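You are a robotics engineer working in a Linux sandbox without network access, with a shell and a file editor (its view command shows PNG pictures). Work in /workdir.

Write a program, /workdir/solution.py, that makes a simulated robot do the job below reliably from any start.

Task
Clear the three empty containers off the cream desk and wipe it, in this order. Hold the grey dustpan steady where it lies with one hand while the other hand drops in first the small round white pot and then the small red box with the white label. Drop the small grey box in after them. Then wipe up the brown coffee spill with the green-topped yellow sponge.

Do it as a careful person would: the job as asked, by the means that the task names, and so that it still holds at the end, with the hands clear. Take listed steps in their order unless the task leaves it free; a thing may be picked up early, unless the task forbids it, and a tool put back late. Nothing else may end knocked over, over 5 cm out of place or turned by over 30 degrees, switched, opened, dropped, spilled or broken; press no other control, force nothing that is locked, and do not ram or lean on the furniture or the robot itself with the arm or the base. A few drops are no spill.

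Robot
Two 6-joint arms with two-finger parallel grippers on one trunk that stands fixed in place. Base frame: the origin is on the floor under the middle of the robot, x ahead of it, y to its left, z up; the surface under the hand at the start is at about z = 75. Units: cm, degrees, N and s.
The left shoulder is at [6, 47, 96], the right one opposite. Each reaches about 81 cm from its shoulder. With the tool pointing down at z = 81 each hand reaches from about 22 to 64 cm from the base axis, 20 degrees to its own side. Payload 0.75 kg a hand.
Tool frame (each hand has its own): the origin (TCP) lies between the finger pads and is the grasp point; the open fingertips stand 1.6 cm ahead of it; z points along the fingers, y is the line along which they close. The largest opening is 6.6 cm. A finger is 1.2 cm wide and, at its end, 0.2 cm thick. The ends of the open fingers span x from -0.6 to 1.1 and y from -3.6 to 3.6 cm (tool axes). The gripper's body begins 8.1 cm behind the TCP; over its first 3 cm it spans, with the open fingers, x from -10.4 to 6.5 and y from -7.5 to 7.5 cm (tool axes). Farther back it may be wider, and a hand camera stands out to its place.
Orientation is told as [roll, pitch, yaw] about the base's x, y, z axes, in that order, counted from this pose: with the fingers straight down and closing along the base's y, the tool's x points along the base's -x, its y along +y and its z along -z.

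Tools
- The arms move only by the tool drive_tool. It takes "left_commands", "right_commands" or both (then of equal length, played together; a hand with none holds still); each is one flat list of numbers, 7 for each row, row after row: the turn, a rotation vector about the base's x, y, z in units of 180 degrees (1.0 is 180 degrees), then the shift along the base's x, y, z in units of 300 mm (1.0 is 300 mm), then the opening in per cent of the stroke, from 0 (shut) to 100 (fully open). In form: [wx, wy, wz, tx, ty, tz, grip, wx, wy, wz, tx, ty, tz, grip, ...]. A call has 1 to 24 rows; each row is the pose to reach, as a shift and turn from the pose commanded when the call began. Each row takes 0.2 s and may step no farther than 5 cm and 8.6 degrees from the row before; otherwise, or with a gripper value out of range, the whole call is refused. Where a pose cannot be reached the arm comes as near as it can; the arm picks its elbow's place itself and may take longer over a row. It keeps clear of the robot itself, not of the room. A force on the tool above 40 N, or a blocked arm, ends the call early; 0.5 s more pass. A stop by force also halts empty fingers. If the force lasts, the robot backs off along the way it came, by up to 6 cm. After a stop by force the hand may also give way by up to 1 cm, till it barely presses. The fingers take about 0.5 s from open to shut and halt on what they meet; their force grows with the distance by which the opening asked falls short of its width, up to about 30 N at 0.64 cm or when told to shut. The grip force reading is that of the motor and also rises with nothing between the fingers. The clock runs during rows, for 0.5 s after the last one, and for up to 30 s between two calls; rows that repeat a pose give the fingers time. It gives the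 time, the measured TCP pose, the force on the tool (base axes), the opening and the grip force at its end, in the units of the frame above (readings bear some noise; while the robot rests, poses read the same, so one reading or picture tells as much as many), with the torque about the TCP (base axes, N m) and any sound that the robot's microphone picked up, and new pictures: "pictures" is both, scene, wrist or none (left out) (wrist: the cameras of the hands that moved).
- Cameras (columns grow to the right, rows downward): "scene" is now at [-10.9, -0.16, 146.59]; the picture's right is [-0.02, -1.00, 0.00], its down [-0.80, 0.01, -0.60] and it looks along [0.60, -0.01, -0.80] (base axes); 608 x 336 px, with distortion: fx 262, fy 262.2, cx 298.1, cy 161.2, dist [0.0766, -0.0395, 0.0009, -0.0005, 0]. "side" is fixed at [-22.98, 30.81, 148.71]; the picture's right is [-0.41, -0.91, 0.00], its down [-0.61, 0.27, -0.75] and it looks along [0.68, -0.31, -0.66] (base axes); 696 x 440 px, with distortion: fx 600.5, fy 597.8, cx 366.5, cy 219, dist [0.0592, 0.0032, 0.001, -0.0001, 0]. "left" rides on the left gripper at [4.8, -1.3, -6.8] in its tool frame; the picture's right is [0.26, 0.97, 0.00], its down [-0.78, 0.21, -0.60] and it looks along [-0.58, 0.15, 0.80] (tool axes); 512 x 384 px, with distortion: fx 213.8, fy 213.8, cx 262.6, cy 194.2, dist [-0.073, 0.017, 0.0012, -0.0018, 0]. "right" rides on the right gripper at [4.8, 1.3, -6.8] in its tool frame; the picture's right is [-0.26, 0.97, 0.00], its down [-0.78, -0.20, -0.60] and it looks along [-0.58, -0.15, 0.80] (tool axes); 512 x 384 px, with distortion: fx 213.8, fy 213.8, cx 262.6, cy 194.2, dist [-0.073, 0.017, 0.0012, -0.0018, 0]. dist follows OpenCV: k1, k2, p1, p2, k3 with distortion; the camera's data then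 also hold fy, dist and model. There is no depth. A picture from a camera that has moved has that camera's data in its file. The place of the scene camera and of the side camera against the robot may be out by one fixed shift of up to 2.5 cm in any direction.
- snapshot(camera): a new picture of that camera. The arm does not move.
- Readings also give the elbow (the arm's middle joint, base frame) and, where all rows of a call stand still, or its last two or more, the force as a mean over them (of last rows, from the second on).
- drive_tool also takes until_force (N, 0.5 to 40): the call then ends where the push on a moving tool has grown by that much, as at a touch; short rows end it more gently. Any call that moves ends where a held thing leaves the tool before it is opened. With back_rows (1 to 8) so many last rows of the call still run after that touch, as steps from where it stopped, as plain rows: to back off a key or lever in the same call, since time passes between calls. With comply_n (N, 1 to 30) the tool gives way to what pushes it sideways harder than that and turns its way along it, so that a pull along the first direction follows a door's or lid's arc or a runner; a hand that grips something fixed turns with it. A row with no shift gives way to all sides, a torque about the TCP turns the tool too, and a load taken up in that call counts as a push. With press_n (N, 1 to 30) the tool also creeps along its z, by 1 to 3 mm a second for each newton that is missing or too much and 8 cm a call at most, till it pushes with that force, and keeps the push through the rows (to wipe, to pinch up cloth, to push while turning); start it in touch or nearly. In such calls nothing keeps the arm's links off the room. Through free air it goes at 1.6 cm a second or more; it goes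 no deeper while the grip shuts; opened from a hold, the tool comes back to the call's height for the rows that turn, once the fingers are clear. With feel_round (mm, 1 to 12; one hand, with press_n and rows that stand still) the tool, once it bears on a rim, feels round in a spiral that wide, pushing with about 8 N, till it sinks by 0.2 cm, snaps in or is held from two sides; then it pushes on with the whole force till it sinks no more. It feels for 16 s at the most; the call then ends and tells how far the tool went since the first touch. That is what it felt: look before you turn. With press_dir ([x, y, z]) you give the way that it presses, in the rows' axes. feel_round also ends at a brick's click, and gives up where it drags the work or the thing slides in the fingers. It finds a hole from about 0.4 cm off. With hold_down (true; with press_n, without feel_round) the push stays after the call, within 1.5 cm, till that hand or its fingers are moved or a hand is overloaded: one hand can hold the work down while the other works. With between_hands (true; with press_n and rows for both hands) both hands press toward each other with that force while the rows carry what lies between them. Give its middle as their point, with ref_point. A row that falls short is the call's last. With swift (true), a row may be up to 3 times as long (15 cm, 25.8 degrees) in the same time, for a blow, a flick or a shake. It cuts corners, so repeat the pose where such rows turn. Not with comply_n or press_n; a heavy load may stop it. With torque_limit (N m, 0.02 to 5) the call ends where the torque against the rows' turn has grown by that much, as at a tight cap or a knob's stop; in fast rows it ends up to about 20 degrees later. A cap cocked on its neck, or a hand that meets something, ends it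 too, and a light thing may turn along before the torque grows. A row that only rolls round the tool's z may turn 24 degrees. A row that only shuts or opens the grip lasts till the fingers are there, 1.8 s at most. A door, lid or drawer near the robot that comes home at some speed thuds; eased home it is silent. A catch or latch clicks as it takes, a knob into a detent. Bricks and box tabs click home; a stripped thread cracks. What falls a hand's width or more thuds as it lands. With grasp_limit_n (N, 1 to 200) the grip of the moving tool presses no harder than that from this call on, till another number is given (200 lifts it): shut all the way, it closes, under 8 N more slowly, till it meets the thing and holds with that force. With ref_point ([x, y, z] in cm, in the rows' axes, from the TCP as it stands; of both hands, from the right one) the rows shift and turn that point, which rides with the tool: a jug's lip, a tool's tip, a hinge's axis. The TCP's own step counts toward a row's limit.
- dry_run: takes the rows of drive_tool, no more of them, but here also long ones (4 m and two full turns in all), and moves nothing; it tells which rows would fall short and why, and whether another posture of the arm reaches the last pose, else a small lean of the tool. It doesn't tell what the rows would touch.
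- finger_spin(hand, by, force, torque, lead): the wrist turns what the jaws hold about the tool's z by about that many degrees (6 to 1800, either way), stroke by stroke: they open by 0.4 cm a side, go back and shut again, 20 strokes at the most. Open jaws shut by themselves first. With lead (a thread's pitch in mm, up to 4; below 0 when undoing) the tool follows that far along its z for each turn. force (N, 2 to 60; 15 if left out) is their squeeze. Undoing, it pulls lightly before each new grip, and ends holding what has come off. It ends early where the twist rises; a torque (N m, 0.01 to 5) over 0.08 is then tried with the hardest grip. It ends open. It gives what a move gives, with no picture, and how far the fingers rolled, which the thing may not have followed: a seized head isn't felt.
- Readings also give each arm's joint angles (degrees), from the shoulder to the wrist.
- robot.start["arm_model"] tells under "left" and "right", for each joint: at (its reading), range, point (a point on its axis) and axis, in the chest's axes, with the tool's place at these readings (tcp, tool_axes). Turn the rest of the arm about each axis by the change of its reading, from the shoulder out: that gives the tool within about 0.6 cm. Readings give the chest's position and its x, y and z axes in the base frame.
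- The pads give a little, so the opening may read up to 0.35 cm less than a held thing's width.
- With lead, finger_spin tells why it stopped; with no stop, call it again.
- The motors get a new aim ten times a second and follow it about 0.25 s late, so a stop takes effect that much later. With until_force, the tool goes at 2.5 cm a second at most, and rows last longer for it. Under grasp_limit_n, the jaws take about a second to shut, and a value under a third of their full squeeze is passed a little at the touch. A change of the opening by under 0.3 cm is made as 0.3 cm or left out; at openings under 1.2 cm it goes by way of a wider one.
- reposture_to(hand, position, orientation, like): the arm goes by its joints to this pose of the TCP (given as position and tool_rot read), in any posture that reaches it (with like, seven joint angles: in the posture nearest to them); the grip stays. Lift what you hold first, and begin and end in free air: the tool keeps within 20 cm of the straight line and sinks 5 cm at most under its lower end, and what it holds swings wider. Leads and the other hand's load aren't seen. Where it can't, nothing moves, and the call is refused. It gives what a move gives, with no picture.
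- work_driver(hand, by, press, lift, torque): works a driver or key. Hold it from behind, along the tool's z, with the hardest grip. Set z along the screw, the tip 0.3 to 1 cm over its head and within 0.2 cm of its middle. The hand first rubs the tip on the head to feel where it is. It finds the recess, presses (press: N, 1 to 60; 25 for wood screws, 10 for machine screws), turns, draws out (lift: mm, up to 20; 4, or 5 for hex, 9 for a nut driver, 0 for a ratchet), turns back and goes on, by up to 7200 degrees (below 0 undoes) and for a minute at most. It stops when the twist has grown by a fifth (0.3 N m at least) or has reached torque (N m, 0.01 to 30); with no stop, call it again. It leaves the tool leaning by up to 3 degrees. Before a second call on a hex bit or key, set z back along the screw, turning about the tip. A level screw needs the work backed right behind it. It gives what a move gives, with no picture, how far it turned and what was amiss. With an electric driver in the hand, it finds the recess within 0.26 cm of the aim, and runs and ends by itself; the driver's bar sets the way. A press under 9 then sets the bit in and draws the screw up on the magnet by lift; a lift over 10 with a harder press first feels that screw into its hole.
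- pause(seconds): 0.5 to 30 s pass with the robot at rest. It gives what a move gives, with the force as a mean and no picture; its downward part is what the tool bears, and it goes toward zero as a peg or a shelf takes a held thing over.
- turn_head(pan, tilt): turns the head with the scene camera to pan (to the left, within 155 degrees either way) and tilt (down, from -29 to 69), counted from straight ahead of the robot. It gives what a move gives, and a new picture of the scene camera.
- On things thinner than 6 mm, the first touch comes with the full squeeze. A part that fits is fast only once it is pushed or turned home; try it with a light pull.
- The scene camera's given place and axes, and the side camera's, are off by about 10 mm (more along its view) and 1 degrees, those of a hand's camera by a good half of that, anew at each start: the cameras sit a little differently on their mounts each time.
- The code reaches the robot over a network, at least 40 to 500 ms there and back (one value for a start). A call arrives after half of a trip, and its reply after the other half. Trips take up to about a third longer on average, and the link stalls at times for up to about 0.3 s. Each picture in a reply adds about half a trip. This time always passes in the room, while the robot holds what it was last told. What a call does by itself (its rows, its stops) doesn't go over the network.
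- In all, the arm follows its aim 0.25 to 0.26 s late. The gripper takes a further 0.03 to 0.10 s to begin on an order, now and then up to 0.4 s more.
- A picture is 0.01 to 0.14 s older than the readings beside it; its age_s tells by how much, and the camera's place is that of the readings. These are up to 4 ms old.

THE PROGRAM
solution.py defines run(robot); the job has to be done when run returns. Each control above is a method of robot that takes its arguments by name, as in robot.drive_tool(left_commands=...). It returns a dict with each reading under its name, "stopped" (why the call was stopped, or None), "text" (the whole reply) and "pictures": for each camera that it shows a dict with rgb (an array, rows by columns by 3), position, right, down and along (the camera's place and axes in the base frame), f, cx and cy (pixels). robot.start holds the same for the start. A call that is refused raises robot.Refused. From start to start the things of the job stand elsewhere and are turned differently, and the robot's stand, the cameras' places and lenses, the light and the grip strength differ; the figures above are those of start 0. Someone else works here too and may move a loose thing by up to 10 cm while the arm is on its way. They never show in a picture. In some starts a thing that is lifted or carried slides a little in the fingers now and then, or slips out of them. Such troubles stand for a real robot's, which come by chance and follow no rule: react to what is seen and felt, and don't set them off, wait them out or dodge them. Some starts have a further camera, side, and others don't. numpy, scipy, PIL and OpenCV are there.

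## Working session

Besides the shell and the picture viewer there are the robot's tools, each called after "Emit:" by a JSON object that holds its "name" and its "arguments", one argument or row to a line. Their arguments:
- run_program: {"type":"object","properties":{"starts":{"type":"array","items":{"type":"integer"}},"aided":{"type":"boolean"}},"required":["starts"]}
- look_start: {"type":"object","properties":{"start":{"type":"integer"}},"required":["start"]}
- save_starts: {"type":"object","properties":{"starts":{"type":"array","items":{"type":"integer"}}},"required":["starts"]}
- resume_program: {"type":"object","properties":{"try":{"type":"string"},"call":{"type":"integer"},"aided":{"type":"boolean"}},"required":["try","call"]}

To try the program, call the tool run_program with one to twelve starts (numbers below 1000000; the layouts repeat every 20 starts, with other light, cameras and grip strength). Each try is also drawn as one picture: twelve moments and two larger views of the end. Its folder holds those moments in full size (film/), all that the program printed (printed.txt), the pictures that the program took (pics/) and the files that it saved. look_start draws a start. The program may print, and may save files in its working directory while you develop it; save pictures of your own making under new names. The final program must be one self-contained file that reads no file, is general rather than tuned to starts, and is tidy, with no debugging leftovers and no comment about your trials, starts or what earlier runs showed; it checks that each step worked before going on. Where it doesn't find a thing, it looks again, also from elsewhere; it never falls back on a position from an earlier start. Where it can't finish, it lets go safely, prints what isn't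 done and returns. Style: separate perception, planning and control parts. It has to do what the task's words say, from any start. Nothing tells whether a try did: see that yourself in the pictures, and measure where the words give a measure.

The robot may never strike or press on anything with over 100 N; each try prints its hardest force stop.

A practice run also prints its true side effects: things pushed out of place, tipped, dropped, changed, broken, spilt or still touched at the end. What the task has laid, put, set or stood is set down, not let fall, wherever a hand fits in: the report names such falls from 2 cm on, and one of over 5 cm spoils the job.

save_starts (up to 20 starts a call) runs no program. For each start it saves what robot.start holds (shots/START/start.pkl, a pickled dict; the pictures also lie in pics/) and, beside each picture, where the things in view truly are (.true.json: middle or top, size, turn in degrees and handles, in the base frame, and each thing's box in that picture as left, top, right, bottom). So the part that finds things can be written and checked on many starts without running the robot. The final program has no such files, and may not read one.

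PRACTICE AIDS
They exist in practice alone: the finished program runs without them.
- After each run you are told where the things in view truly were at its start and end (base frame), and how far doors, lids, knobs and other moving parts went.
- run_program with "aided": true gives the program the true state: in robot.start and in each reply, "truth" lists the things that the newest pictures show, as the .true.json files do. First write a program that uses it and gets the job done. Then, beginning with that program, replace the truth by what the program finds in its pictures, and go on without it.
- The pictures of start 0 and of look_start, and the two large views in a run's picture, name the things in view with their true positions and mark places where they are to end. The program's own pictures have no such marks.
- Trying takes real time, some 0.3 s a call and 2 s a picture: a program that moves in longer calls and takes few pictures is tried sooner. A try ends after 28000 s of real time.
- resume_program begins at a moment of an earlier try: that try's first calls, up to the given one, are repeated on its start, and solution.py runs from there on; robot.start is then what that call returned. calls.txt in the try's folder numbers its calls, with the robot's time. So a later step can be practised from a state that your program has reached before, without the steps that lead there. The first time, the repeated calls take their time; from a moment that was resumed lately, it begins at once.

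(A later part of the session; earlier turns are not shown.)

```bash
cd /workdir; cat src/1_percept.py
```

```text
# ======================================================================================
# Perception
# ======================================================================================

def ramp(value, low, high):
    """0 at `low`, 1 at `high`, and level beyond them."""
    return np.clip((value - low) / (high - low), 0.0, 1.0)


def sample(image, pixels):
    return map_coordinates(image, [pixels[..., 1], pixels[..., 0]], order=1, mode="nearest")


class View:
    """A picture, its camera, and its colours measured against the cream desk top."""

    def __init__(self, picture, source="scene", tool=None):
        self.source, self.tool = source, tool
        axes = np.array([picture["right"], picture["down"], picture["along"]], float).T
        self.told = Pose(np.array(picture["position"], float), Rotation.from_matrix(axes).as_matrix())
        self.camera = self.told
        self.focal = np.array([picture["f"], picture.get("fy", picture["f"])])
        self.centre = np.array([picture["cx"], picture["cy"]])
        self.lens = np.array(picture.get("dist", np.zeros(5)), float)
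        rgb = cv2.GaussianBlur(picture["rgb"].astype(np.float32), (0, 0), 0.7)
        self.size = np.array(rgb.shape[1::-1])
        desk = self._desk_colour(rgb)
        self.relative = rgb / desk
        logs = np.log((rgb + 6) / (desk + 6))
        self.light = logs[..., :2].mean(axis=2)
        self.redness = logs[..., 0] - logs[..., 1]
        self.blueness = logs[..., 2] - logs[..., 1]
        self.hidden = np.zeros(self.light.shape, np.float32)

    @staticmethod
    def _desk_colour(rgb):
        pixels = rgb[::3, ::3].reshape(-1, 3)
        red, green, blue = np.log(pixels + 4).T
        bright = pixels[:, 1] > 0.65 * np.percentile(pixels[:, 1], 97)
        cream = bright & (red - green > -0.02) & (blue - green < -0.3)
        return np.median(pixels[cream if cream.sum() > 50 else bright], axis=0)

    def project(self, points, camera=None):
        local = (camera or self.camera).inward(points)
        depth = np.maximum(local[..., 2], 0.5)
        x, y = local[..., 0] / depth, local[..., 1] / depth
        k1, k2, p1, p2, k3 = self.lens
        r2 = np.minimum(x * x + y * y, 2.2)
        radial = 1 + r2 * (k1 + r2 * (k2 + r2 * k3))
        bent = np.stack([x * radial + 2 * p1 * x * y + p2 * (r2 + 2 * x * x),
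                         y * radial + 2 * p2 * x * y + p1 * (r2 + 2 * y * y)], axis=-1)
        return bent * self.focal + self.centre

    def on_plane(self, pixels, z):
        """Where the rays through these pixels meet the level plane at height z."""
        ideal = (np.asarray(pixels, float).reshape(-1, 1, 2) - self.centre) / self.focal
        flat = cv2.undistortPoints(ideal, np.eye(3), self.lens)[:, 0]
        rays = np.c_[flat, np.ones(len(flat))] @ self.camera.R.T
        return self.camera.p + rays * ((z - self.camera.p[2]) / np.minimum(rays[:, 2:], -0.05))

    def scale_at(self, point):
        """Pixels per cm at a point."""
        return self.focal[0] / max(self.camera.inward(point)[2], 3.0)

    def shows(self, pixels, border=2):
        inside = ((pixels >= border) & (pixels < self.size - 1 - border)).all(axis=-1)
        return inside & (sample(self.hidden, pixels) < 0.3)

    def hide_pixels(self, pixels, margin=1):
        """Leave the convex hull of these pixels out of all later searches."""
        hull = cv2.convexHull(np.clip(pixels, -2000, 2000).round().astype(np.int32))
        cv2.fillConvexPoly(self.hidden, hull, 1.0)
        cv2.polylines(self.hidden, [hull], True, 1.0, max(1, 2 * int(margin)))

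    def hide(self, points, margin=1):
        if self.camera.inward(points)[:, 2].max() > 3:
            self.hide_pixels(self.project(points), margin)

    def hide_spheres(self, centres, radii):
        ahead = self.camera.inward(centres)[:, 2] > radii + 1
        for centre, radius in zip(centres[ahead], radii[ahead]):
            self.hide(centre + radius * np.vstack([np.eye(3), -np.eye(3), 0.6 * block(2, 2, 1, -1)]))

    def copy(self):
        """The same view, with a mask of its own."""
        twin = copy.copy(self)
        twin.hidden = self.hidden.copy()
        return twin


class TopView:
    """A view redrawn as seen from above on a level plane; rows run along x, columns along y."""

    def __init__(self, view, low, high, z, cell):
        self.low, self.cell = np.asarray(low, float), cell
        xs, ys = np.meshgrid(*(np.arange(a, b, cell) for a, b in zip(low, high)), indexing="ij")
        self.points = np.stack([xs, ys, np.full_like(xs, z)], axis=-1)
        self.pixels = view.project(self.points).astype(np.float32)
        self.seen = view.shows(self.pixels) & (view.camera.inward(self.points)[..., 2] > 2)

    def of(self, image):
        return cv2.remap(np.asarray(image, np.float32), self.pixels, None, cv2.INTER_LINEAR) * self.seen

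    def blur(self, image, cm):
        return cv2.GaussianBlur(np.asarray(image, np.float32), (0, 0), cm / self.cell)

    def peaks(self, image, count, least):
        tops = (image >= cv2.dilate(image, np.ones((7, 7), np.uint8))) & (image > least)
        return np.argwhere(tops)[np.argsort(-image[tops])[:count]]


# ---- What the things look like ---------------------------------------------------------

def like_desk(light, red, blue):
    return ramp(light, -0.95, -0.7) * ramp(abs(red - 0.02), 0.24, 0.16) * ramp(abs(blue), 0.35, 0.2)


def like_red(light, red, blue):
    return ramp(red, 0.2, 0.55) * ramp(blue, -0.45, -0.2)


def like_green(light, red, blue):
    return ramp(red, -0.15, -0.35) * ramp(light, -0.6, -0.9)


def like_grey(light, red, blue):
    return (ramp(blue, 0.03, 0.13) * ramp(light, -0.3, -0.5) * ramp(light, -1.6, -1.3)
            * ramp(abs(red), 0.3, 0.2))


def like_white(light, red, blue):
    return ramp(blue, 0.03, 0.13) * ramp(light, -0.8, -0.55) * ramp(abs(red), 0.28, 0.18)


def like_coffee(light, red, blue):
    return ramp(blue, -0.2, -0.5) * ramp(red, 0.1, 0.3)


def block(length, width, top, bottom=0.0, rounding=0.0):
    """Corners of an upright block, its vertical edges rounded if asked."""
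    corners = []
    for quarter, (sx, sy) in enumerate([(1, 1), (-1, 1), (-1, -1), (1, -1)]):
        for angle in np.radians(90 * quarter + (np.linspace(0, 90, 4) if rounding else np.zeros(1))):
            x = sx * (length / 2 - rounding) + rounding * np.cos(angle)
            y = sy * (width / 2 - rounding) + rounding * np.sin(angle)
            corners += [[x, y, bottom], [x, y, top]]
    return np.array(corners)


def rings(*profile):
    """Points on circles round the z axis, each given as (radius, height)."""
    angles = np.linspace(0, 2 * np.pi, 20, endpoint=False)
    return np.vstack([np.c_[r * np.cos(angles), r * np.sin(angles), np.full(20, z)] for r, z in profile])


def both_sides(*points):
    return np.array([[x, side * y, z] for x, y, z in points for side in (1, -1)], float)


@dataclass(frozen=True, eq=False)
class Shape:
    """One way a thing can rest on a level surface, in a frame with its origin on that surface."""
    size: tuple                         # length, width, height
    parts: tuple                        # convex pieces whose outline is fitted
    likeness: object                    # colour measures -> 0..1
    contrast: tuple                     # weights of red, green, blue that fall across the outline
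    period: float = 180.0               # turn after which it looks the same; 0 if round
    colour_fill: float = 0.8            # share of the outline's inside that has that colour

    @property
    def body(self):
        """Convex pieces that hold the whole thing."""
        length, width, height = self.size
        if len(self.parts) > 1:
            return self.parts
        return (block(*self.size) if self.period else rings((width / 2, 0), (width / 2, height)),)


def box_shapes(size, likeness, contrast, fill):
    """A box lying flat, then standing on each of its edges."""
    a, b, c = size
    return tuple(Shape(s, (block(*s),), likeness, contrast, colour_fill=fill)
                 for s in ((a, b, c), (a, c, b), (b, c, a)))


POT_OUTLINE = rings((1.6, 0.1), (1.66, 0.4), (1.66, 3.65), (1.33, 5.0))
POT_ON_SIDE = (POT_OUTLINE - [0, 0, 2.5])[:, ::-1] + [0, 0, 1.7]
BOTTLE_OUTLINE = rings((3.75, 0.3), (3.75, 10.5), (1.6, 17.5))
WHITE_EDGE, GREY_EDGE = (-0.4, -0.4, 1.0), (-0.5, -0.5, 0.6)

PAN_BACK, PAN_LIP, PAN_FLOOR_END, PAN_HALF_WIDTH = -4.3, 17.15, 12.9, 12.25
PAN_WALL_HEIGHT, PAN_WALL_KINK, PAN_FLOOR = 4.7, 1.0, 0.3
PAN_BODY = both_sides((PAN_BACK, PAN_HALF_WIDTH, 0), (PAN_BACK, PAN_HALF_WIDTH, PAN_WALL_HEIGHT),
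                      (PAN_WALL_KINK, PAN_HALF_WIDTH, PAN_WALL_HEIGHT), (PAN_LIP, PAN_HALF_WIDTH, 0.1))
PAN_HANDLE = both_sides((-4.3, 1.1, 4.0), (-4.3, 0.6, 4.9), (-4.3, 0.6, 3.1), (-16.3, 1.05, 5.45),
                        (-16.3, 0.6, 6.3), (-16.3, 0.6, 4.6), (-17.15, 0.4, 5.5))


def handle_height(x):
    """Height of the middle of the dustpan's handle at this place along it."""
    return 4.0 - 0.12 * (x - PAN_BACK)


POT, RED_BOX, GREY_BOX = "white pot", "red box", "grey box"
SPONGE, PAN, BOTTLE = "sponge", "dustpan", "spray bottle"
CONTAINERS = (POT, RED_BOX, GREY_BOX)
SHAPES = {
    POT: (Shape((3.4, 3.4, 5.0), (POT_OUTLINE,), like_white, WHITE_EDGE, 0.0, 0.6),
          Shape((5.0, 3.4, 3.4), (POT_ON_SIDE,), like_white, WHITE_EDGE, 360.0, 0.6)),
    RED_BOX: box_shapes((7.0, 3.5, 1.8), like_red, (1.0, -1.0, -0.2), 0.5),
    GREY_BOX: box_shapes((5.0, 4.0, 2.0), like_grey, GREY_EDGE, 0.7),
    SPONGE: (Shape((9.4, 6.4, 3.2), (block(9.4, 6.4, 3.2, 2.5, 0.8),), like_green, (-1.0, 0.3, 0.0)),),
    BOTTLE: (Shape((7.5, 7.5, 11.0), (BOTTLE_OUTLINE,), like_white, WHITE_EDGE, 0.0, 0.6),),
    PAN: (Shape((34.3, 24.5, 6.4), (PAN_BODY, PAN_HANDLE), like_grey, GREY_EDGE, 360.0),),
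}


@dataclass
class Sighting:
    """A thing found in one view, with the edge points that place it."""
    name: str
    shape: Shape
    pose: Pose
    view: View
    score: float = 0.0
    coverage: float = 0.0
    edges: tuple = field(default=(), repr=False)    # model points, normals, pixels, weights

    @property
    def middle(self):
        return self.pose.p + UP * self.shape.size[2] / 2

    def hide_in(self, view, margin=1):
        for part in self.shape.body:
            view.hide(self.pose.outward(part), margin)


# ---- Fitting outlines ------------------------------------------------------------------

def outline(view, shape, pose, count=90):
    """Points along a shape's outline in a view: in the shape's frame, as pixels, and their normals."""
    flat = [view.project(pose.outward(part)).astype(np.float32) for part in shape.parts]
    hulls = [cv2.convexHull(f, returnPoints=False)[:, 0] for f in flat]
    step = sum(cv2.arcLength(f[h], True) for f, h in zip(flat, hulls)) / count
    points, normals = [], []
    for index, (part, pixels, hull) in enumerate(zip(shape.parts, flat, hulls)):
        sides = pixels[np.roll(hull, -1)] - pixels[hull]
        lengths = np.linalg.norm(sides, axis=1) + 1e-6
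        ends = np.cumsum(lengths)
        along = np.arange(step / 2, ends[-1], max(step, 1e-3))
        side = np.searchsorted(ends, along).clip(max=len(hull) - 1)
        share = (1 - (ends[side] - along) / lengths[side])[:, None]
        spots = part[hull][side] * (1 - share) + part[np.roll(hull, -1)][side] * share
        keep = np.ones(len(spots), bool)
        for other in range(len(flat)):
            if other != index:
                border = flat[other][hulls[other]]
                keep &= [cv2.pointPolygonTest(border, tuple(p), True) < -1
                         for p in view.project(pose.outward(spots))]
        points.append(spots[keep])
        normals.append((sides[side][:, ::-1] * [1, -1] / lengths[side, None])[keep])
    points = np.vstack(points)
    return points, view.project(pose.outward(points)), np.vstack(normals)


def edge_offsets(image, pixels, normals, reach):
    """For each pixel: how far along its normal the image falls most steeply, and how steeply."""
    offsets = np.linspace(-reach - 1, reach + 1, int(4 * reach) + 5)
    profile = sample(image, pixels[:, None] + offsets[:, None] * normals[:, None])
    fall = -np.gradient(profile, offsets, axis=1)
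    best = (fall * np.exp(-0.5 * (offsets / reach) ** 2))[:, 1:-1].argmax(axis=1) + 1
    rows = np.arange(len(pixels))
    before, peak, after = (fall[rows, best + k] for k in (-1, 0, 1))
    nudge = np.clip(0.5 * (before - after) / np.minimum(before - 2 * peak + after, -1e-6), -1, 1)
    return offsets[best] + nudge * (offsets[1] - offsets[0]), np.maximum(peak, 0.0)


def moved(pose, change):
    """A resting pose after a shift (3 numbers) and a turn about the vertical (radians)."""
    return Pose(pose.p + change[:3], turn_by([0.0, 0.0, change[3]]) @ pose.R)


def fit_outline(view, shape, pose, reaches, height_doubt=0.01):
    """Pull a shape's outline onto the picture's edges, searching less far (cm) in each round."""
    image = view.relative @ np.array(shape.contrast, np.float32)
    level, edges = pose.p[2], ()
    for reach_cm in reaches:
        scale = view.scale_at(pose.p)
        reach = max(reach_cm * scale, 1.5)
        points, pixels, normals = outline(view, shape, pose)
        offsets, steepness = edge_offsets(image, pixels, normals, reach)
        found = pixels + offsets[:, None] * normals
        usable = view.shows(pixels) & view.shows(found + 2 * normals) & view.shows(found - 2 * normals)
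        if usable.sum() < 12:
            return pose, ()
        weights = usable * ramp(steepness / (np.percentile(steepness[usable], 70) + 1e-6), 0.1, 0.6)
        slopes = np.stack([((view.project(moved(pose, 0.01 * e).outward(points)) - pixels) * normals).sum(1)
                           for e in np.eye(4)], axis=1) / 0.01
        prior = np.diag([0.1, 0.1, (4 / height_doubt) ** 2, 1.0 if shape.period else 1e9])
        change = np.zeros(4)
        for _ in range(4):
            trust = weights / (1 + ((offsets - slopes @ change) / max(0.4 * reach, 0.8)) ** 2)
            normal = slopes.T @ (slopes * trust[:, None]) + prior
            change = np.linalg.solve(normal, slopes.T @ (trust * offsets) + prior[2] * (level - pose.p[2]))
        pose = moved(pose, np.clip(change, [-2, -2, -1, -0.3], [2, 2, 1, 0.3]))
        edges = (points, normals, found, trust)
    return pose, edges


def judge(view, shape, pose):
    """How well the colours bear a pose out (0..1), and the share of its outline that is in view."""
    _, pixels, normals = outline(view, shape, pose)
    gap = max(0.25 * view.scale_at(pose.p), 2.0)
    visible = view.shows(pixels + gap * normals) & view.shows(pixels - gap * normals)
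    if visible.sum() < 12:
        return 0.0, 0.0
    pixels, normals = pixels[visible], normals[visible]
    middle = view.project(pose.outward(shape.parts[0].mean(axis=0)))

    def measures(spots):
        return [sample(image, spots) for image in (view.light, view.redness, view.blueness)]

    around = measures(pixels + (gap + 2) * 1.5 * normals)
    desk = like_desk(*around) > 0.5
    tint = np.median(around[2][desk]) if desk.sum() > 8 else 0.0

    def likeness(spots):
        light, red, blue = measures(spots)
        return shape.likeness(light, red, blue - tint)

    inner = np.vstack([middle + share * (pixels - middle) for share in (0.3, 0.55, 0.8)])
    shown = view.shows(inner)
    fill = min(1.0, likeness(inner)[shown].sum() / max(shown.sum(), 10) / shape.colour_fill)
    rim = np.clip(likeness(pixels - gap * normals) - likeness(pixels + gap * normals), 0, 1).mean()
    return float(np.sqrt(fill * rim)), float(visible.mean())


def sight(view, name, shape, pose, reaches, height_doubt=0.01):
    pose, edges = fit_outline(view, shape, pose, reaches, height_doubt)
    score, coverage = judge(view, shape, pose) if edges else (0.0, 0.0)
    return Sighting(name, shape, pose, view, score, coverage, edges)


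def likeness_from_above(view, top, likeness):
    """A colour's map from above, with the desk's own slow change of tint taken out."""
    light, red, blue = (top.of(image) for image in (view.light, view.redness, view.blueness))
    desk = like_desk(light, red, blue) * top.seen
    tint = top.blur(blue * desk, 4.0) / (top.blur(desk, 4.0) + 0.02)
    return likeness(light, red, blue - tint) * top.seen


def footprint_guesses(view, shape, low, high, level, count=5):
    """Poses where the shape's colour, seen from above, best fills its footprint and no more."""
    length, width, height = shape.size
    top = TopView(view, np.subtract(low, 7), np.add(high, 7), level + 0.75 * height, 0.3)
    colour = likeness_from_above(view, top, shape.likeness).astype(np.float32)
    grid = np.stack(np.meshgrid(*[np.arange(-22, 23) * top.cell] * 2, indexing="ij"), axis=-1)
    yaws = np.arange(0, 180, 15) if shape.period else np.zeros(1)
    matches = []
    for yaw in yaws:
        x, y = np.moveaxis(grid @ turn("z", yaw)[:2, :2], -1, 0)
        beyond = np.maximum(abs(x) - length / 2, abs(y) - width / 2) if shape.period else np.hypot(x, y) - width / 2
        inside, around = beyond < 0, (beyond > 0.3) & (beyond < 1.5)
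        kernel = inside / inside.sum() / shape.colour_fill - 0.9 * around / around.sum()
        matches.append(cv2.filter2D(colour, -1, kernel.astype(np.float32)))
    spots = top.points[..., :2]
    best = np.max(matches, axis=0) * ((spots > np.subtract(low, 1)) & (spots < np.add(high, 1))).all(axis=-1)
    for row, column in top.peaks(best, count, 0.15):
        yaw = yaws[np.argmax([m[row, column] for m in matches])]
        for extra in (0, 90, 180, 270)[:max(1, int(shape.period) // 90)]:
            yield Pose.flat(*top.points[row, column, :2], yaw + extra, level)


def find_small(view, name, shapes, low, high, level=DESK_Z, height_doubt=0.01):
    """The best sighting of a small thing within a rectangle of the desk, or None."""
    best = None
    for shape in shapes:
        handicap = 1.0 if shape is SHAPES[name][0] else 0.93
        for guess in footprint_guesses(view, shape, low, high, level):
            pose, _ = fit_outline(view, shape, guess, (1.0, 0.8, 0.6))
            found = sight(view, name, shape, pose, (0.5, 0.4, 0.25, 0.15), height_doubt)
            found.score *= handicap * ramp(found.coverage, 0.2, 0.6)
            within = (found.pose.p[:2] > low).all() and (found.pose.p[:2] < high).all()
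            if within and (best is None or found.score > best.score):
                best = found
    return best if best and best.score > 0.45 else None


def find_pan(view, low, high, height_doubt=0.01):
    """The dustpan: a grey floor with a dark lip on one side and a handle on the other."""
    cell, half = 0.6, 40
    top = TopView(view, np.subtract(low, half * cell), np.add(high, half * cell), DESK_Z + 2, cell)
    light, red, blue = (top.of(image) for image in (view.light, view.redness, view.blueness))
    maps = [m * top.seen for m in (like_grey(light, red, blue) * ramp(light, -1.35, -1.1),
                                   ramp(light, -1.0, -1.3), like_desk(light, red, blue))]
    grid = np.stack(np.meshgrid(*[np.arange(-half, half + 1) * cell] * 2, indexing="ij"), axis=-1)
    guesses = []
    for yaw in range(0, 360, 8):
        x, y = np.moveaxis(grid @ turn("z", yaw)[:2, :2], -1, 0)
        wide = abs(y) < PAN_HALF_WIDTH
        floor = wide & (x > PAN_BACK) & (x < PAN_FLOOR_END)
        lip = wide & (x > PAN_FLOOR_END) & (x < PAN_LIP)
        handle = (abs(y) < 1.5) & (x < PAN_BACK) & (x > -PAN_LIP)
        rim = (abs(y) < PAN_HALF_WIDTH + 4) & (x > PAN_BACK - 4) & (x < PAN_LIP + 4) & ~(floor | lip | handle)
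        kernels = (floor / floor.sum() + 0.2 * handle / handle.sum() - 0.5 * rim / rim.sum(),
                   0.5 * lip / lip.sum(), 0.5 * rim / rim.sum() - floor / floor.sum())
        match = sum(cv2.matchTemplate(m.astype(np.float32), k.astype(np.float32), cv2.TM_CCORR)
                    for m, k in zip(maps, kernels))
        row, column = np.unravel_index(match.argmax(), match.shape)
        guesses.append((match.max(), *top.points[row + half, column + half, :2], yaw))
    _, x, y, yaw = max(guesses)
    return follow_pan(view, Pose.flat(x, y, yaw), height_doubt)


def follow_pan(view, guess, height_doubt=0.01):
    """The dustpan, if it lies within a few cm of a guess."""
    found = sight(view, PAN, SHAPES[PAN][0], guess, (2.5, 2.0, 1.2, 0.8, 0.5, 0.3), height_doubt)
    return found if found.score > 0.45 and found.coverage > 0.25 else None


def find_bottle(view, low, high):
    """The tall white bottle: where its upright silhouette holds the most white and has least round it."""
    spots = TopView(view, low, high, DESK_Z, 0.5).points.reshape(-1, 1, 3)
    across = unit(np.cross(UP, spots.mean(axis=(0, 1)) - view.camera.p))
    profile = ((3.75, 1.0), (3.75, 4.0), (3.75, 7.0), (3.75, 10.0), (2.8, 13.5), (1.7, 17.0))
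    inside = [share * r * across + z * UP for r, z in profile for share in (-0.75, -0.25, 0.25, 0.75)]
    around = [sign * (r + 1.3) * across + z * UP for r, z in profile for sign in (-1, 1)]
    front = turn("z", np.arange(35, 146, 10)) @ across
    inside += list(3.75 * front + 1.2 * UP)
    around += list(4.7 * front)
    white = ramp(view.blueness, 0.05, 0.15) * ramp(view.light, -1.1, -0.8) * (1 - view.hidden)
    match = (sample(white, view.project(spots + inside)).mean(axis=1)
             - sample(white, view.project(spots + around)).mean(axis=1))
    if match.max() < 0.25:
        return None
    return sight(view, BOTTLE, SHAPES[BOTTLE][0], Pose.flat(*spots[match.argmax(), 0, :2], 0), (0.8, 0.5, 0.3))


def find_desk_corner(view):
    """The desk's near left corner: a green table joins it on the left, the floor lies before it."""
    top = TopView(view, (8, -30), (72, 60), DESK_Z, 0.25)
    light, red, blue = (top.of(image) for image in (view.light, view.redness, view.blueness))
    cream = like_desk(light, red, blue) * top.seen
    green = ramp(red, -0.1, -0.2) * ramp(light, -1.1, -0.8) * top.seen
    cream = cream * (1 - green)
    step = np.repeat([1.0, -1.0], 8)
    column = np.correlate((cream - green).sum(axis=0), step, "same")[8:-8].argmax() + 8
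    if green[:, column:column + 16].mean() < 0.1:
        return None
    row = np.correlate(cream[:, max(column - 80, 0):column].mean(axis=1), -step, "same")[8:-8].argmax() + 8
    return top.points[row, column, :2] - top.cell / 2


def coffee_from_above(view, low, high):
    top = TopView(view, low, high, DESK_Z, 0.25)
    return top, top.of(like_coffee(view.light, view.redness, view.blueness))


def find_spill(view, low, high):
    """Points of the largest coffee-coloured patch within a rectangle of the desk, or None."""
    top, coffee = coffee_from_above(view, low, high)
    patches = cv2.morphologyEx((coffee > 0.4).astype(np.uint8), cv2.MORPH_OPEN, np.ones((5, 5), np.uint8))
    count, labels = cv2.connectedComponents(patches)
    if count < 2:
        return None
    points = top.points[labels == np.bincount(labels.ravel())[1:].argmax() + 1]
    return points if len(points) * top.cell ** 2 > 5 else None
```

```bash
cd /workdir; cat src/2_calib.py src/3_world.py
```

```text
# ---- Where the cameras and the hands truly are -----------------------------------------

FINGERTIP = np.array([[0.76, 3.34, TIP_AHEAD], [-0.26, 3.32, TIP_AHEAD]])
FINGER_EDGES = np.array([[0.19, 0.48, -1.0], [-0.33, 0.08, -1.0]])


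def finger_outlines(opening):
    """For each finger, four points of the tool frame: up one edge, across the tip, down the other."""
    tip = FINGERTIP + [0, (opening - FULL_OPENING) / 2, 0]
    chain = np.array([tip[0] + 1.5 * FINGER_EDGES[0], tip[0], tip[1], tip[1] + 1.5 * FINGER_EDGES[1]])
    return chain, chain * [1, -1, 1]


def hide_fingers(view, mount, opening):
    for chain in finger_outlines(opening):
        pixels = view.project(chain, mount)
        edges = np.array([unit(pixels[0] - pixels[1]), unit(pixels[3] - pixels[2])])
        view.hide_pixels(np.vstack([pixels, pixels[[0, 3]] + 700 * edges]), 4)


def fit_mount(views):
    """A hand camera's place in the tool frame, from the open fingertips' outline in its pictures."""
    view = views[0]
    told = view.tool.inverse() @ view.told
    brightest = np.max([v.relative.mean(axis=2) for v in views], axis=0)
    points, normals = [], []
    for chain in finger_outlines(FULL_OPENING):
        pixels = view.project(chain, told)
        for k in range(3):
            across = unit((pixels[k + 1] - pixels[k])[::-1] * [1, -1])
            points.append(chain[k] + np.linspace(0.15, 0.85, 12)[:, None] * (chain[k + 1] - chain[k]))
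            normals += [across * np.sign(across @ (pixels[k] - pixels.mean(axis=0)))] * 12
    points, normals = np.vstack(points), np.array(normals)
    sideways, forward = np.arange(-1.7, 1.71, 0.085), np.arange(-1.5, 1.51, 0.3)
    shifts = np.array(list(itertools.product(sideways, sideways, forward))) @ told.R.T
    pixels, logs = view.project(points - shifts[:, None], told), np.log(brightest + 0.03)
    contrast = (sample(logs, pixels + 3 * normals) - sample(logs, pixels - 3 * normals)).clip(-1, 1)
    shift = shifts[contrast.mean(axis=1).argmax()]
    for reach in (4, 3, 2):
        pixels = view.project(points - shift, told)
        offsets, steepness = edge_offsets(-brightest, pixels, normals, reach)
        found = pixels + offsets[:, None] * normals
        weights = ramp(steepness / np.percentile(steepness, 70), 0.1, 0.6)
        shift = least_squares(lambda s: weights * ((view.project(points - s, told) - found) * normals).sum(1),
                              shift, loss="cauchy").x
    return told.shifted(shift)


class Calibration:
    """The errors of the told camera places and tool poses, found by making all views agree.

    A hand's error has a part that turns with the tool and a part that turns with the arm.
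    """

    SCENE_DOUBT = np.r_[1.7, 1.7, 1.7, np.radians([1.0, 1.0, 1.0])]
    HAND_DOUBT = np.r_[0.3, 0.3, 0.4, np.radians([1.5, 1.5, 2.5]), 0.6, 0.6, 0.4, np.radians([2.0, 2.0, 1.0])]
    VIEW_DOUBT = np.r_[0.1, 0.1, 0.1, np.radians([0.3, 0.3, 0.3])]

    def __init__(self, shoulders):
        self.shoulders = shoulders
        self.doubts = {"scene": self.SCENE_DOUBT, "left": self.HAND_DOUBT, "right": self.HAND_DOUBT}
        self.errors = {source: 0 * doubt for source, doubt in self.doubts.items()}
        self.mounts = {}

    def true_tool(self, side, read, error=None):
        error = self.errors[side] if error is None else error
        arm = turn("z", heading(read.p - self.shoulders[side]))
        return Pose(read.p + read.R @ error[:3] + arm @ error[6:9],
                    Rotation.from_rotvec(read.R @ error[3:6] + arm @ error[9:]).as_matrix() @ read.R)

    def as_read(self, side, tool):
        """What the motors read when the tool truly has this pose."""
        return self.true_tool(side, tool, -self.errors[side])

    def camera(self, view, error=None):
        error = self.errors[view.source] if error is None else error
        if view.source == "scene":
            return Pose(view.told.p + error[:3], view.told.R @ turn_by(error[3:]))
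        mount = self.mounts.get(view.source, view.tool.inverse() @ view.told)
        return self.true_tool(view.source, view.tool, error) @ mount

    def adjust(self, sightings):
        """Fit all errors to the sightings, leaving out those that disagree; returns the things' poses."""
        sightings = list(sightings)
        while True:
            poses, misfits = self._solve(sightings)
            if max(misfits) < 0.35:
                return poses
            del sightings[int(np.argmax(misfits))]

    def _solve(self, sightings):
        starts = {s.name: s.pose for s in reversed(sightings)}
        views = {id(s.view.told): s.view for s in sightings}
        doubts = {**self.doubts, **{key: self.VIEW_DOUBT for key in views},
                  **{name: np.array([20.0, 20.0, 1.0]) for name in starts}}
        ends = np.cumsum([len(d) for d in doubts.values()])

        def unpack(x):
            values = {key: part * doubts[key] for key, part in zip(doubts, np.split(x, ends))}
            cameras = {key: self.camera(view, values[view.source]) @ Pose.small(values[key])
                       for key, view in views.items()}
            poses = {name: Pose.flat(*start.p[:2] + values[name][:2], start.yaw + np.degrees(values[name][2]))
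                     for name, start in starts.items()}
            return values, cameras, poses

        def gaps(sighting, cameras, poses):
            points, normals, found, _ = sighting.edges
            pose, period = poses[sighting.name], sighting.shape.period
            twist = wrap(pose.yaw - sighting.pose.yaw, period) if period else 0.0
            pose = Pose.flat(*pose.p[:2], sighting.pose.yaw + twist)
            pixels = sighting.view.project(pose.outward(points), cameras[id(sighting.view.told)])
            return ((pixels - found) * normals).sum(axis=1)

        def residuals(x):
            _, cameras, poses = unpack(x)
            rows = [x]
            for s in sightings:
                blur = np.hypot(0.5, 0.06 * s.view.scale_at(s.pose.p))
                gap = gaps(s, cameras, poses) / blur
                rows.append(gap / (1 + (gap / 2) ** 2) ** 0.25 * np.sqrt(s.edges[3] * 12 / len(gap)))
            return np.concatenate(rows)

        values, cameras, poses = unpack(least_squares(residuals, np.zeros(ends[-1]), max_nfev=25, ftol=1e-4).x)
        self.errors = {source: values[source] for source in self.errors}
        misfits = [np.average(abs(gaps(s, cameras, poses)), weights=s.edges[3] + 1e-6)
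                   / s.view.scale_at(s.pose.p) for s in sightings]
        return poses, misfits


# ---- What is where ---------------------------------------------------------------------

class World:
    """The things as last seen, the spill, and the desk's corner that places the furniture."""

    SEARCH_ORDER = (PAN, BOTTLE, RED_BOX, SPONGE, GREY_BOX, POT)

    def __init__(self):
        self.things = {}
        self.unseen = set(self.SEARCH_ORDER)    # never found yet, or gone from the known place
        self.tumbled = set()                    # may rest on another side than at first
        self.cleared = set()                    # lying in the dustpan
        self.corner = None
        self.spill = None

    def area(self, near=(-1.5, -48), far=(43, 1)):
        """A rectangle measured from the desk's corner; by default, the desk's free part."""
        return self.corner + near, self.corner + far

    def place(self, sighting):
        """Note a thing's place; of the turns that look alike, keep the one nearest to the last."""
        pose, period, last = sighting.pose, sighting.shape.period, self.things.get(sighting.name)
        if last is not None:
            yaw = last.pose.yaw + (wrap(pose.yaw - last.pose.yaw, period) if period else 0.0)
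            pose = Pose.flat(*pose.p[:2], yaw, pose.p[2])
        self.things[sighting.name] = replace(sighting, pose=pose)
        self.unseen.discard(sighting.name)

    def is_in_pan(self, thing):
        x, y, _ = self.things[PAN].pose.inward(thing.pose.p)
        return PAN_BACK < x < PAN_FLOOR_END - 1.5 and abs(y) < PAN_HALF_WIDTH

    def masked(self, view, *spared):
        """The view with all known things hidden but these."""
        view = view.copy()
        for name, thing in self.things.items():
            if name not in spared and name not in self.unseen:
                thing.hide_in(view)
        return view

    def search(self, view, name, around=None, reach=0.0):
        """Look for a thing all over the desk, or within `reach` of a point."""
        doubt = 0.01 if view.source == "scene" else 0.7
        if around is not None:
            low, high = around[:2] - reach, around[:2] + reach
        elif name == PAN:
            low, high = self.area((-5, -70), (40, -15))
        else:
            low, high = self.area((4, 0), (28, 20)) if name == BOTTLE else self.area()
        if name == PAN:
            return find_pan(view, low, high, doubt)
        if name == BOTTLE:
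            return find_bottle(view, low, high)
        shapes = SHAPES[name] if name in self.tumbled else SHAPES[name][:1]
        return find_small(view, name, shapes, low, high, DESK_Z, doubt)

    def search_pan(self, view, name, around=None, reach=12.0):
        """Look for a container on the dustpan's floor."""
        pan = self.things[PAN].pose
        view = self.masked(view, name, PAN)
        around = pan.outward([4.0, 0.0, 0.0]) if around is None else around
        found = find_in_pan(view, name, pan, around[:2] - reach, around[:2] + reach)
        return found if found and self.is_in_pan(found) else None

    def find_unseen(self, view):
        """Search a view for whatever is missing."""
        for name in sorted(self.unseen, key=self.SEARCH_ORDER.index):
            masked = self.masked(view, name)
            found = self.search(masked, name, self.things[name].pose.p, 13) if name in self.things else None
            found = found or self.search(masked, name)
            if found:
                self.place(found)
        if self.spill is None:
            self.spill = find_spill(self.masked(view), *self.area((1, -45), (43, -1)))

    def notice_moves(self, view):
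        """Follow up each thing whose known place shows empty in a view."""
        doubt = 0.01 if view.source == "scene" else 0.5
        for name in self.SEARCH_ORDER:
            if name in self.unseen or name in self.cleared or name == BOTTLE:
                continue
            thing = self.things[name]
            if view.camera.inward(thing.middle)[2] < 6:
                continue
            masked = self.masked(view, name, *(self.cleared if name == PAN else ()))
            again = sight(masked, name, thing.shape, thing.pose, (0.9, 0.6, 0.4, 0.2), doubt)
            if again.coverage < 0.6:
                continue
            if again.score < 0.35 or np.linalg.norm((again.pose.p - thing.pose.p)[:2]) > 1.5:
                self.unseen.add(name)
                found = self.search(masked, name, thing.pose.p, 13)
                if found:
                    self.place(found)

    def sightings_near_known_places(self, view, reach):
        """All things that a view shows close to where they are known to be, for calibration."""
        view, sightings = view.copy(), []
        for name in self.SEARCH_ORDER:
            if name in self.unseen or name == BOTTLE:
                continue
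            thing = self.things[name]
            if not view.shows(view.project(thing.middle), -40):
                continue
            low, high = thing.pose.p[:2] - reach, thing.pose.p[:2] + reach
            doubt = 0.01 if view.source == "scene" else 0.3 * reach
            found = (find_pan(view, low, high, doubt) if name == PAN
                     else find_small(view, name, (thing.shape,), low, high, DESK_Z, doubt))
            if found and (not thing.shape.period
                          or abs(wrap(found.pose.yaw - thing.pose.yaw, thing.shape.period)) < 25):
                found.hide_in(view)
                sightings.append(found)
        return sightings
```

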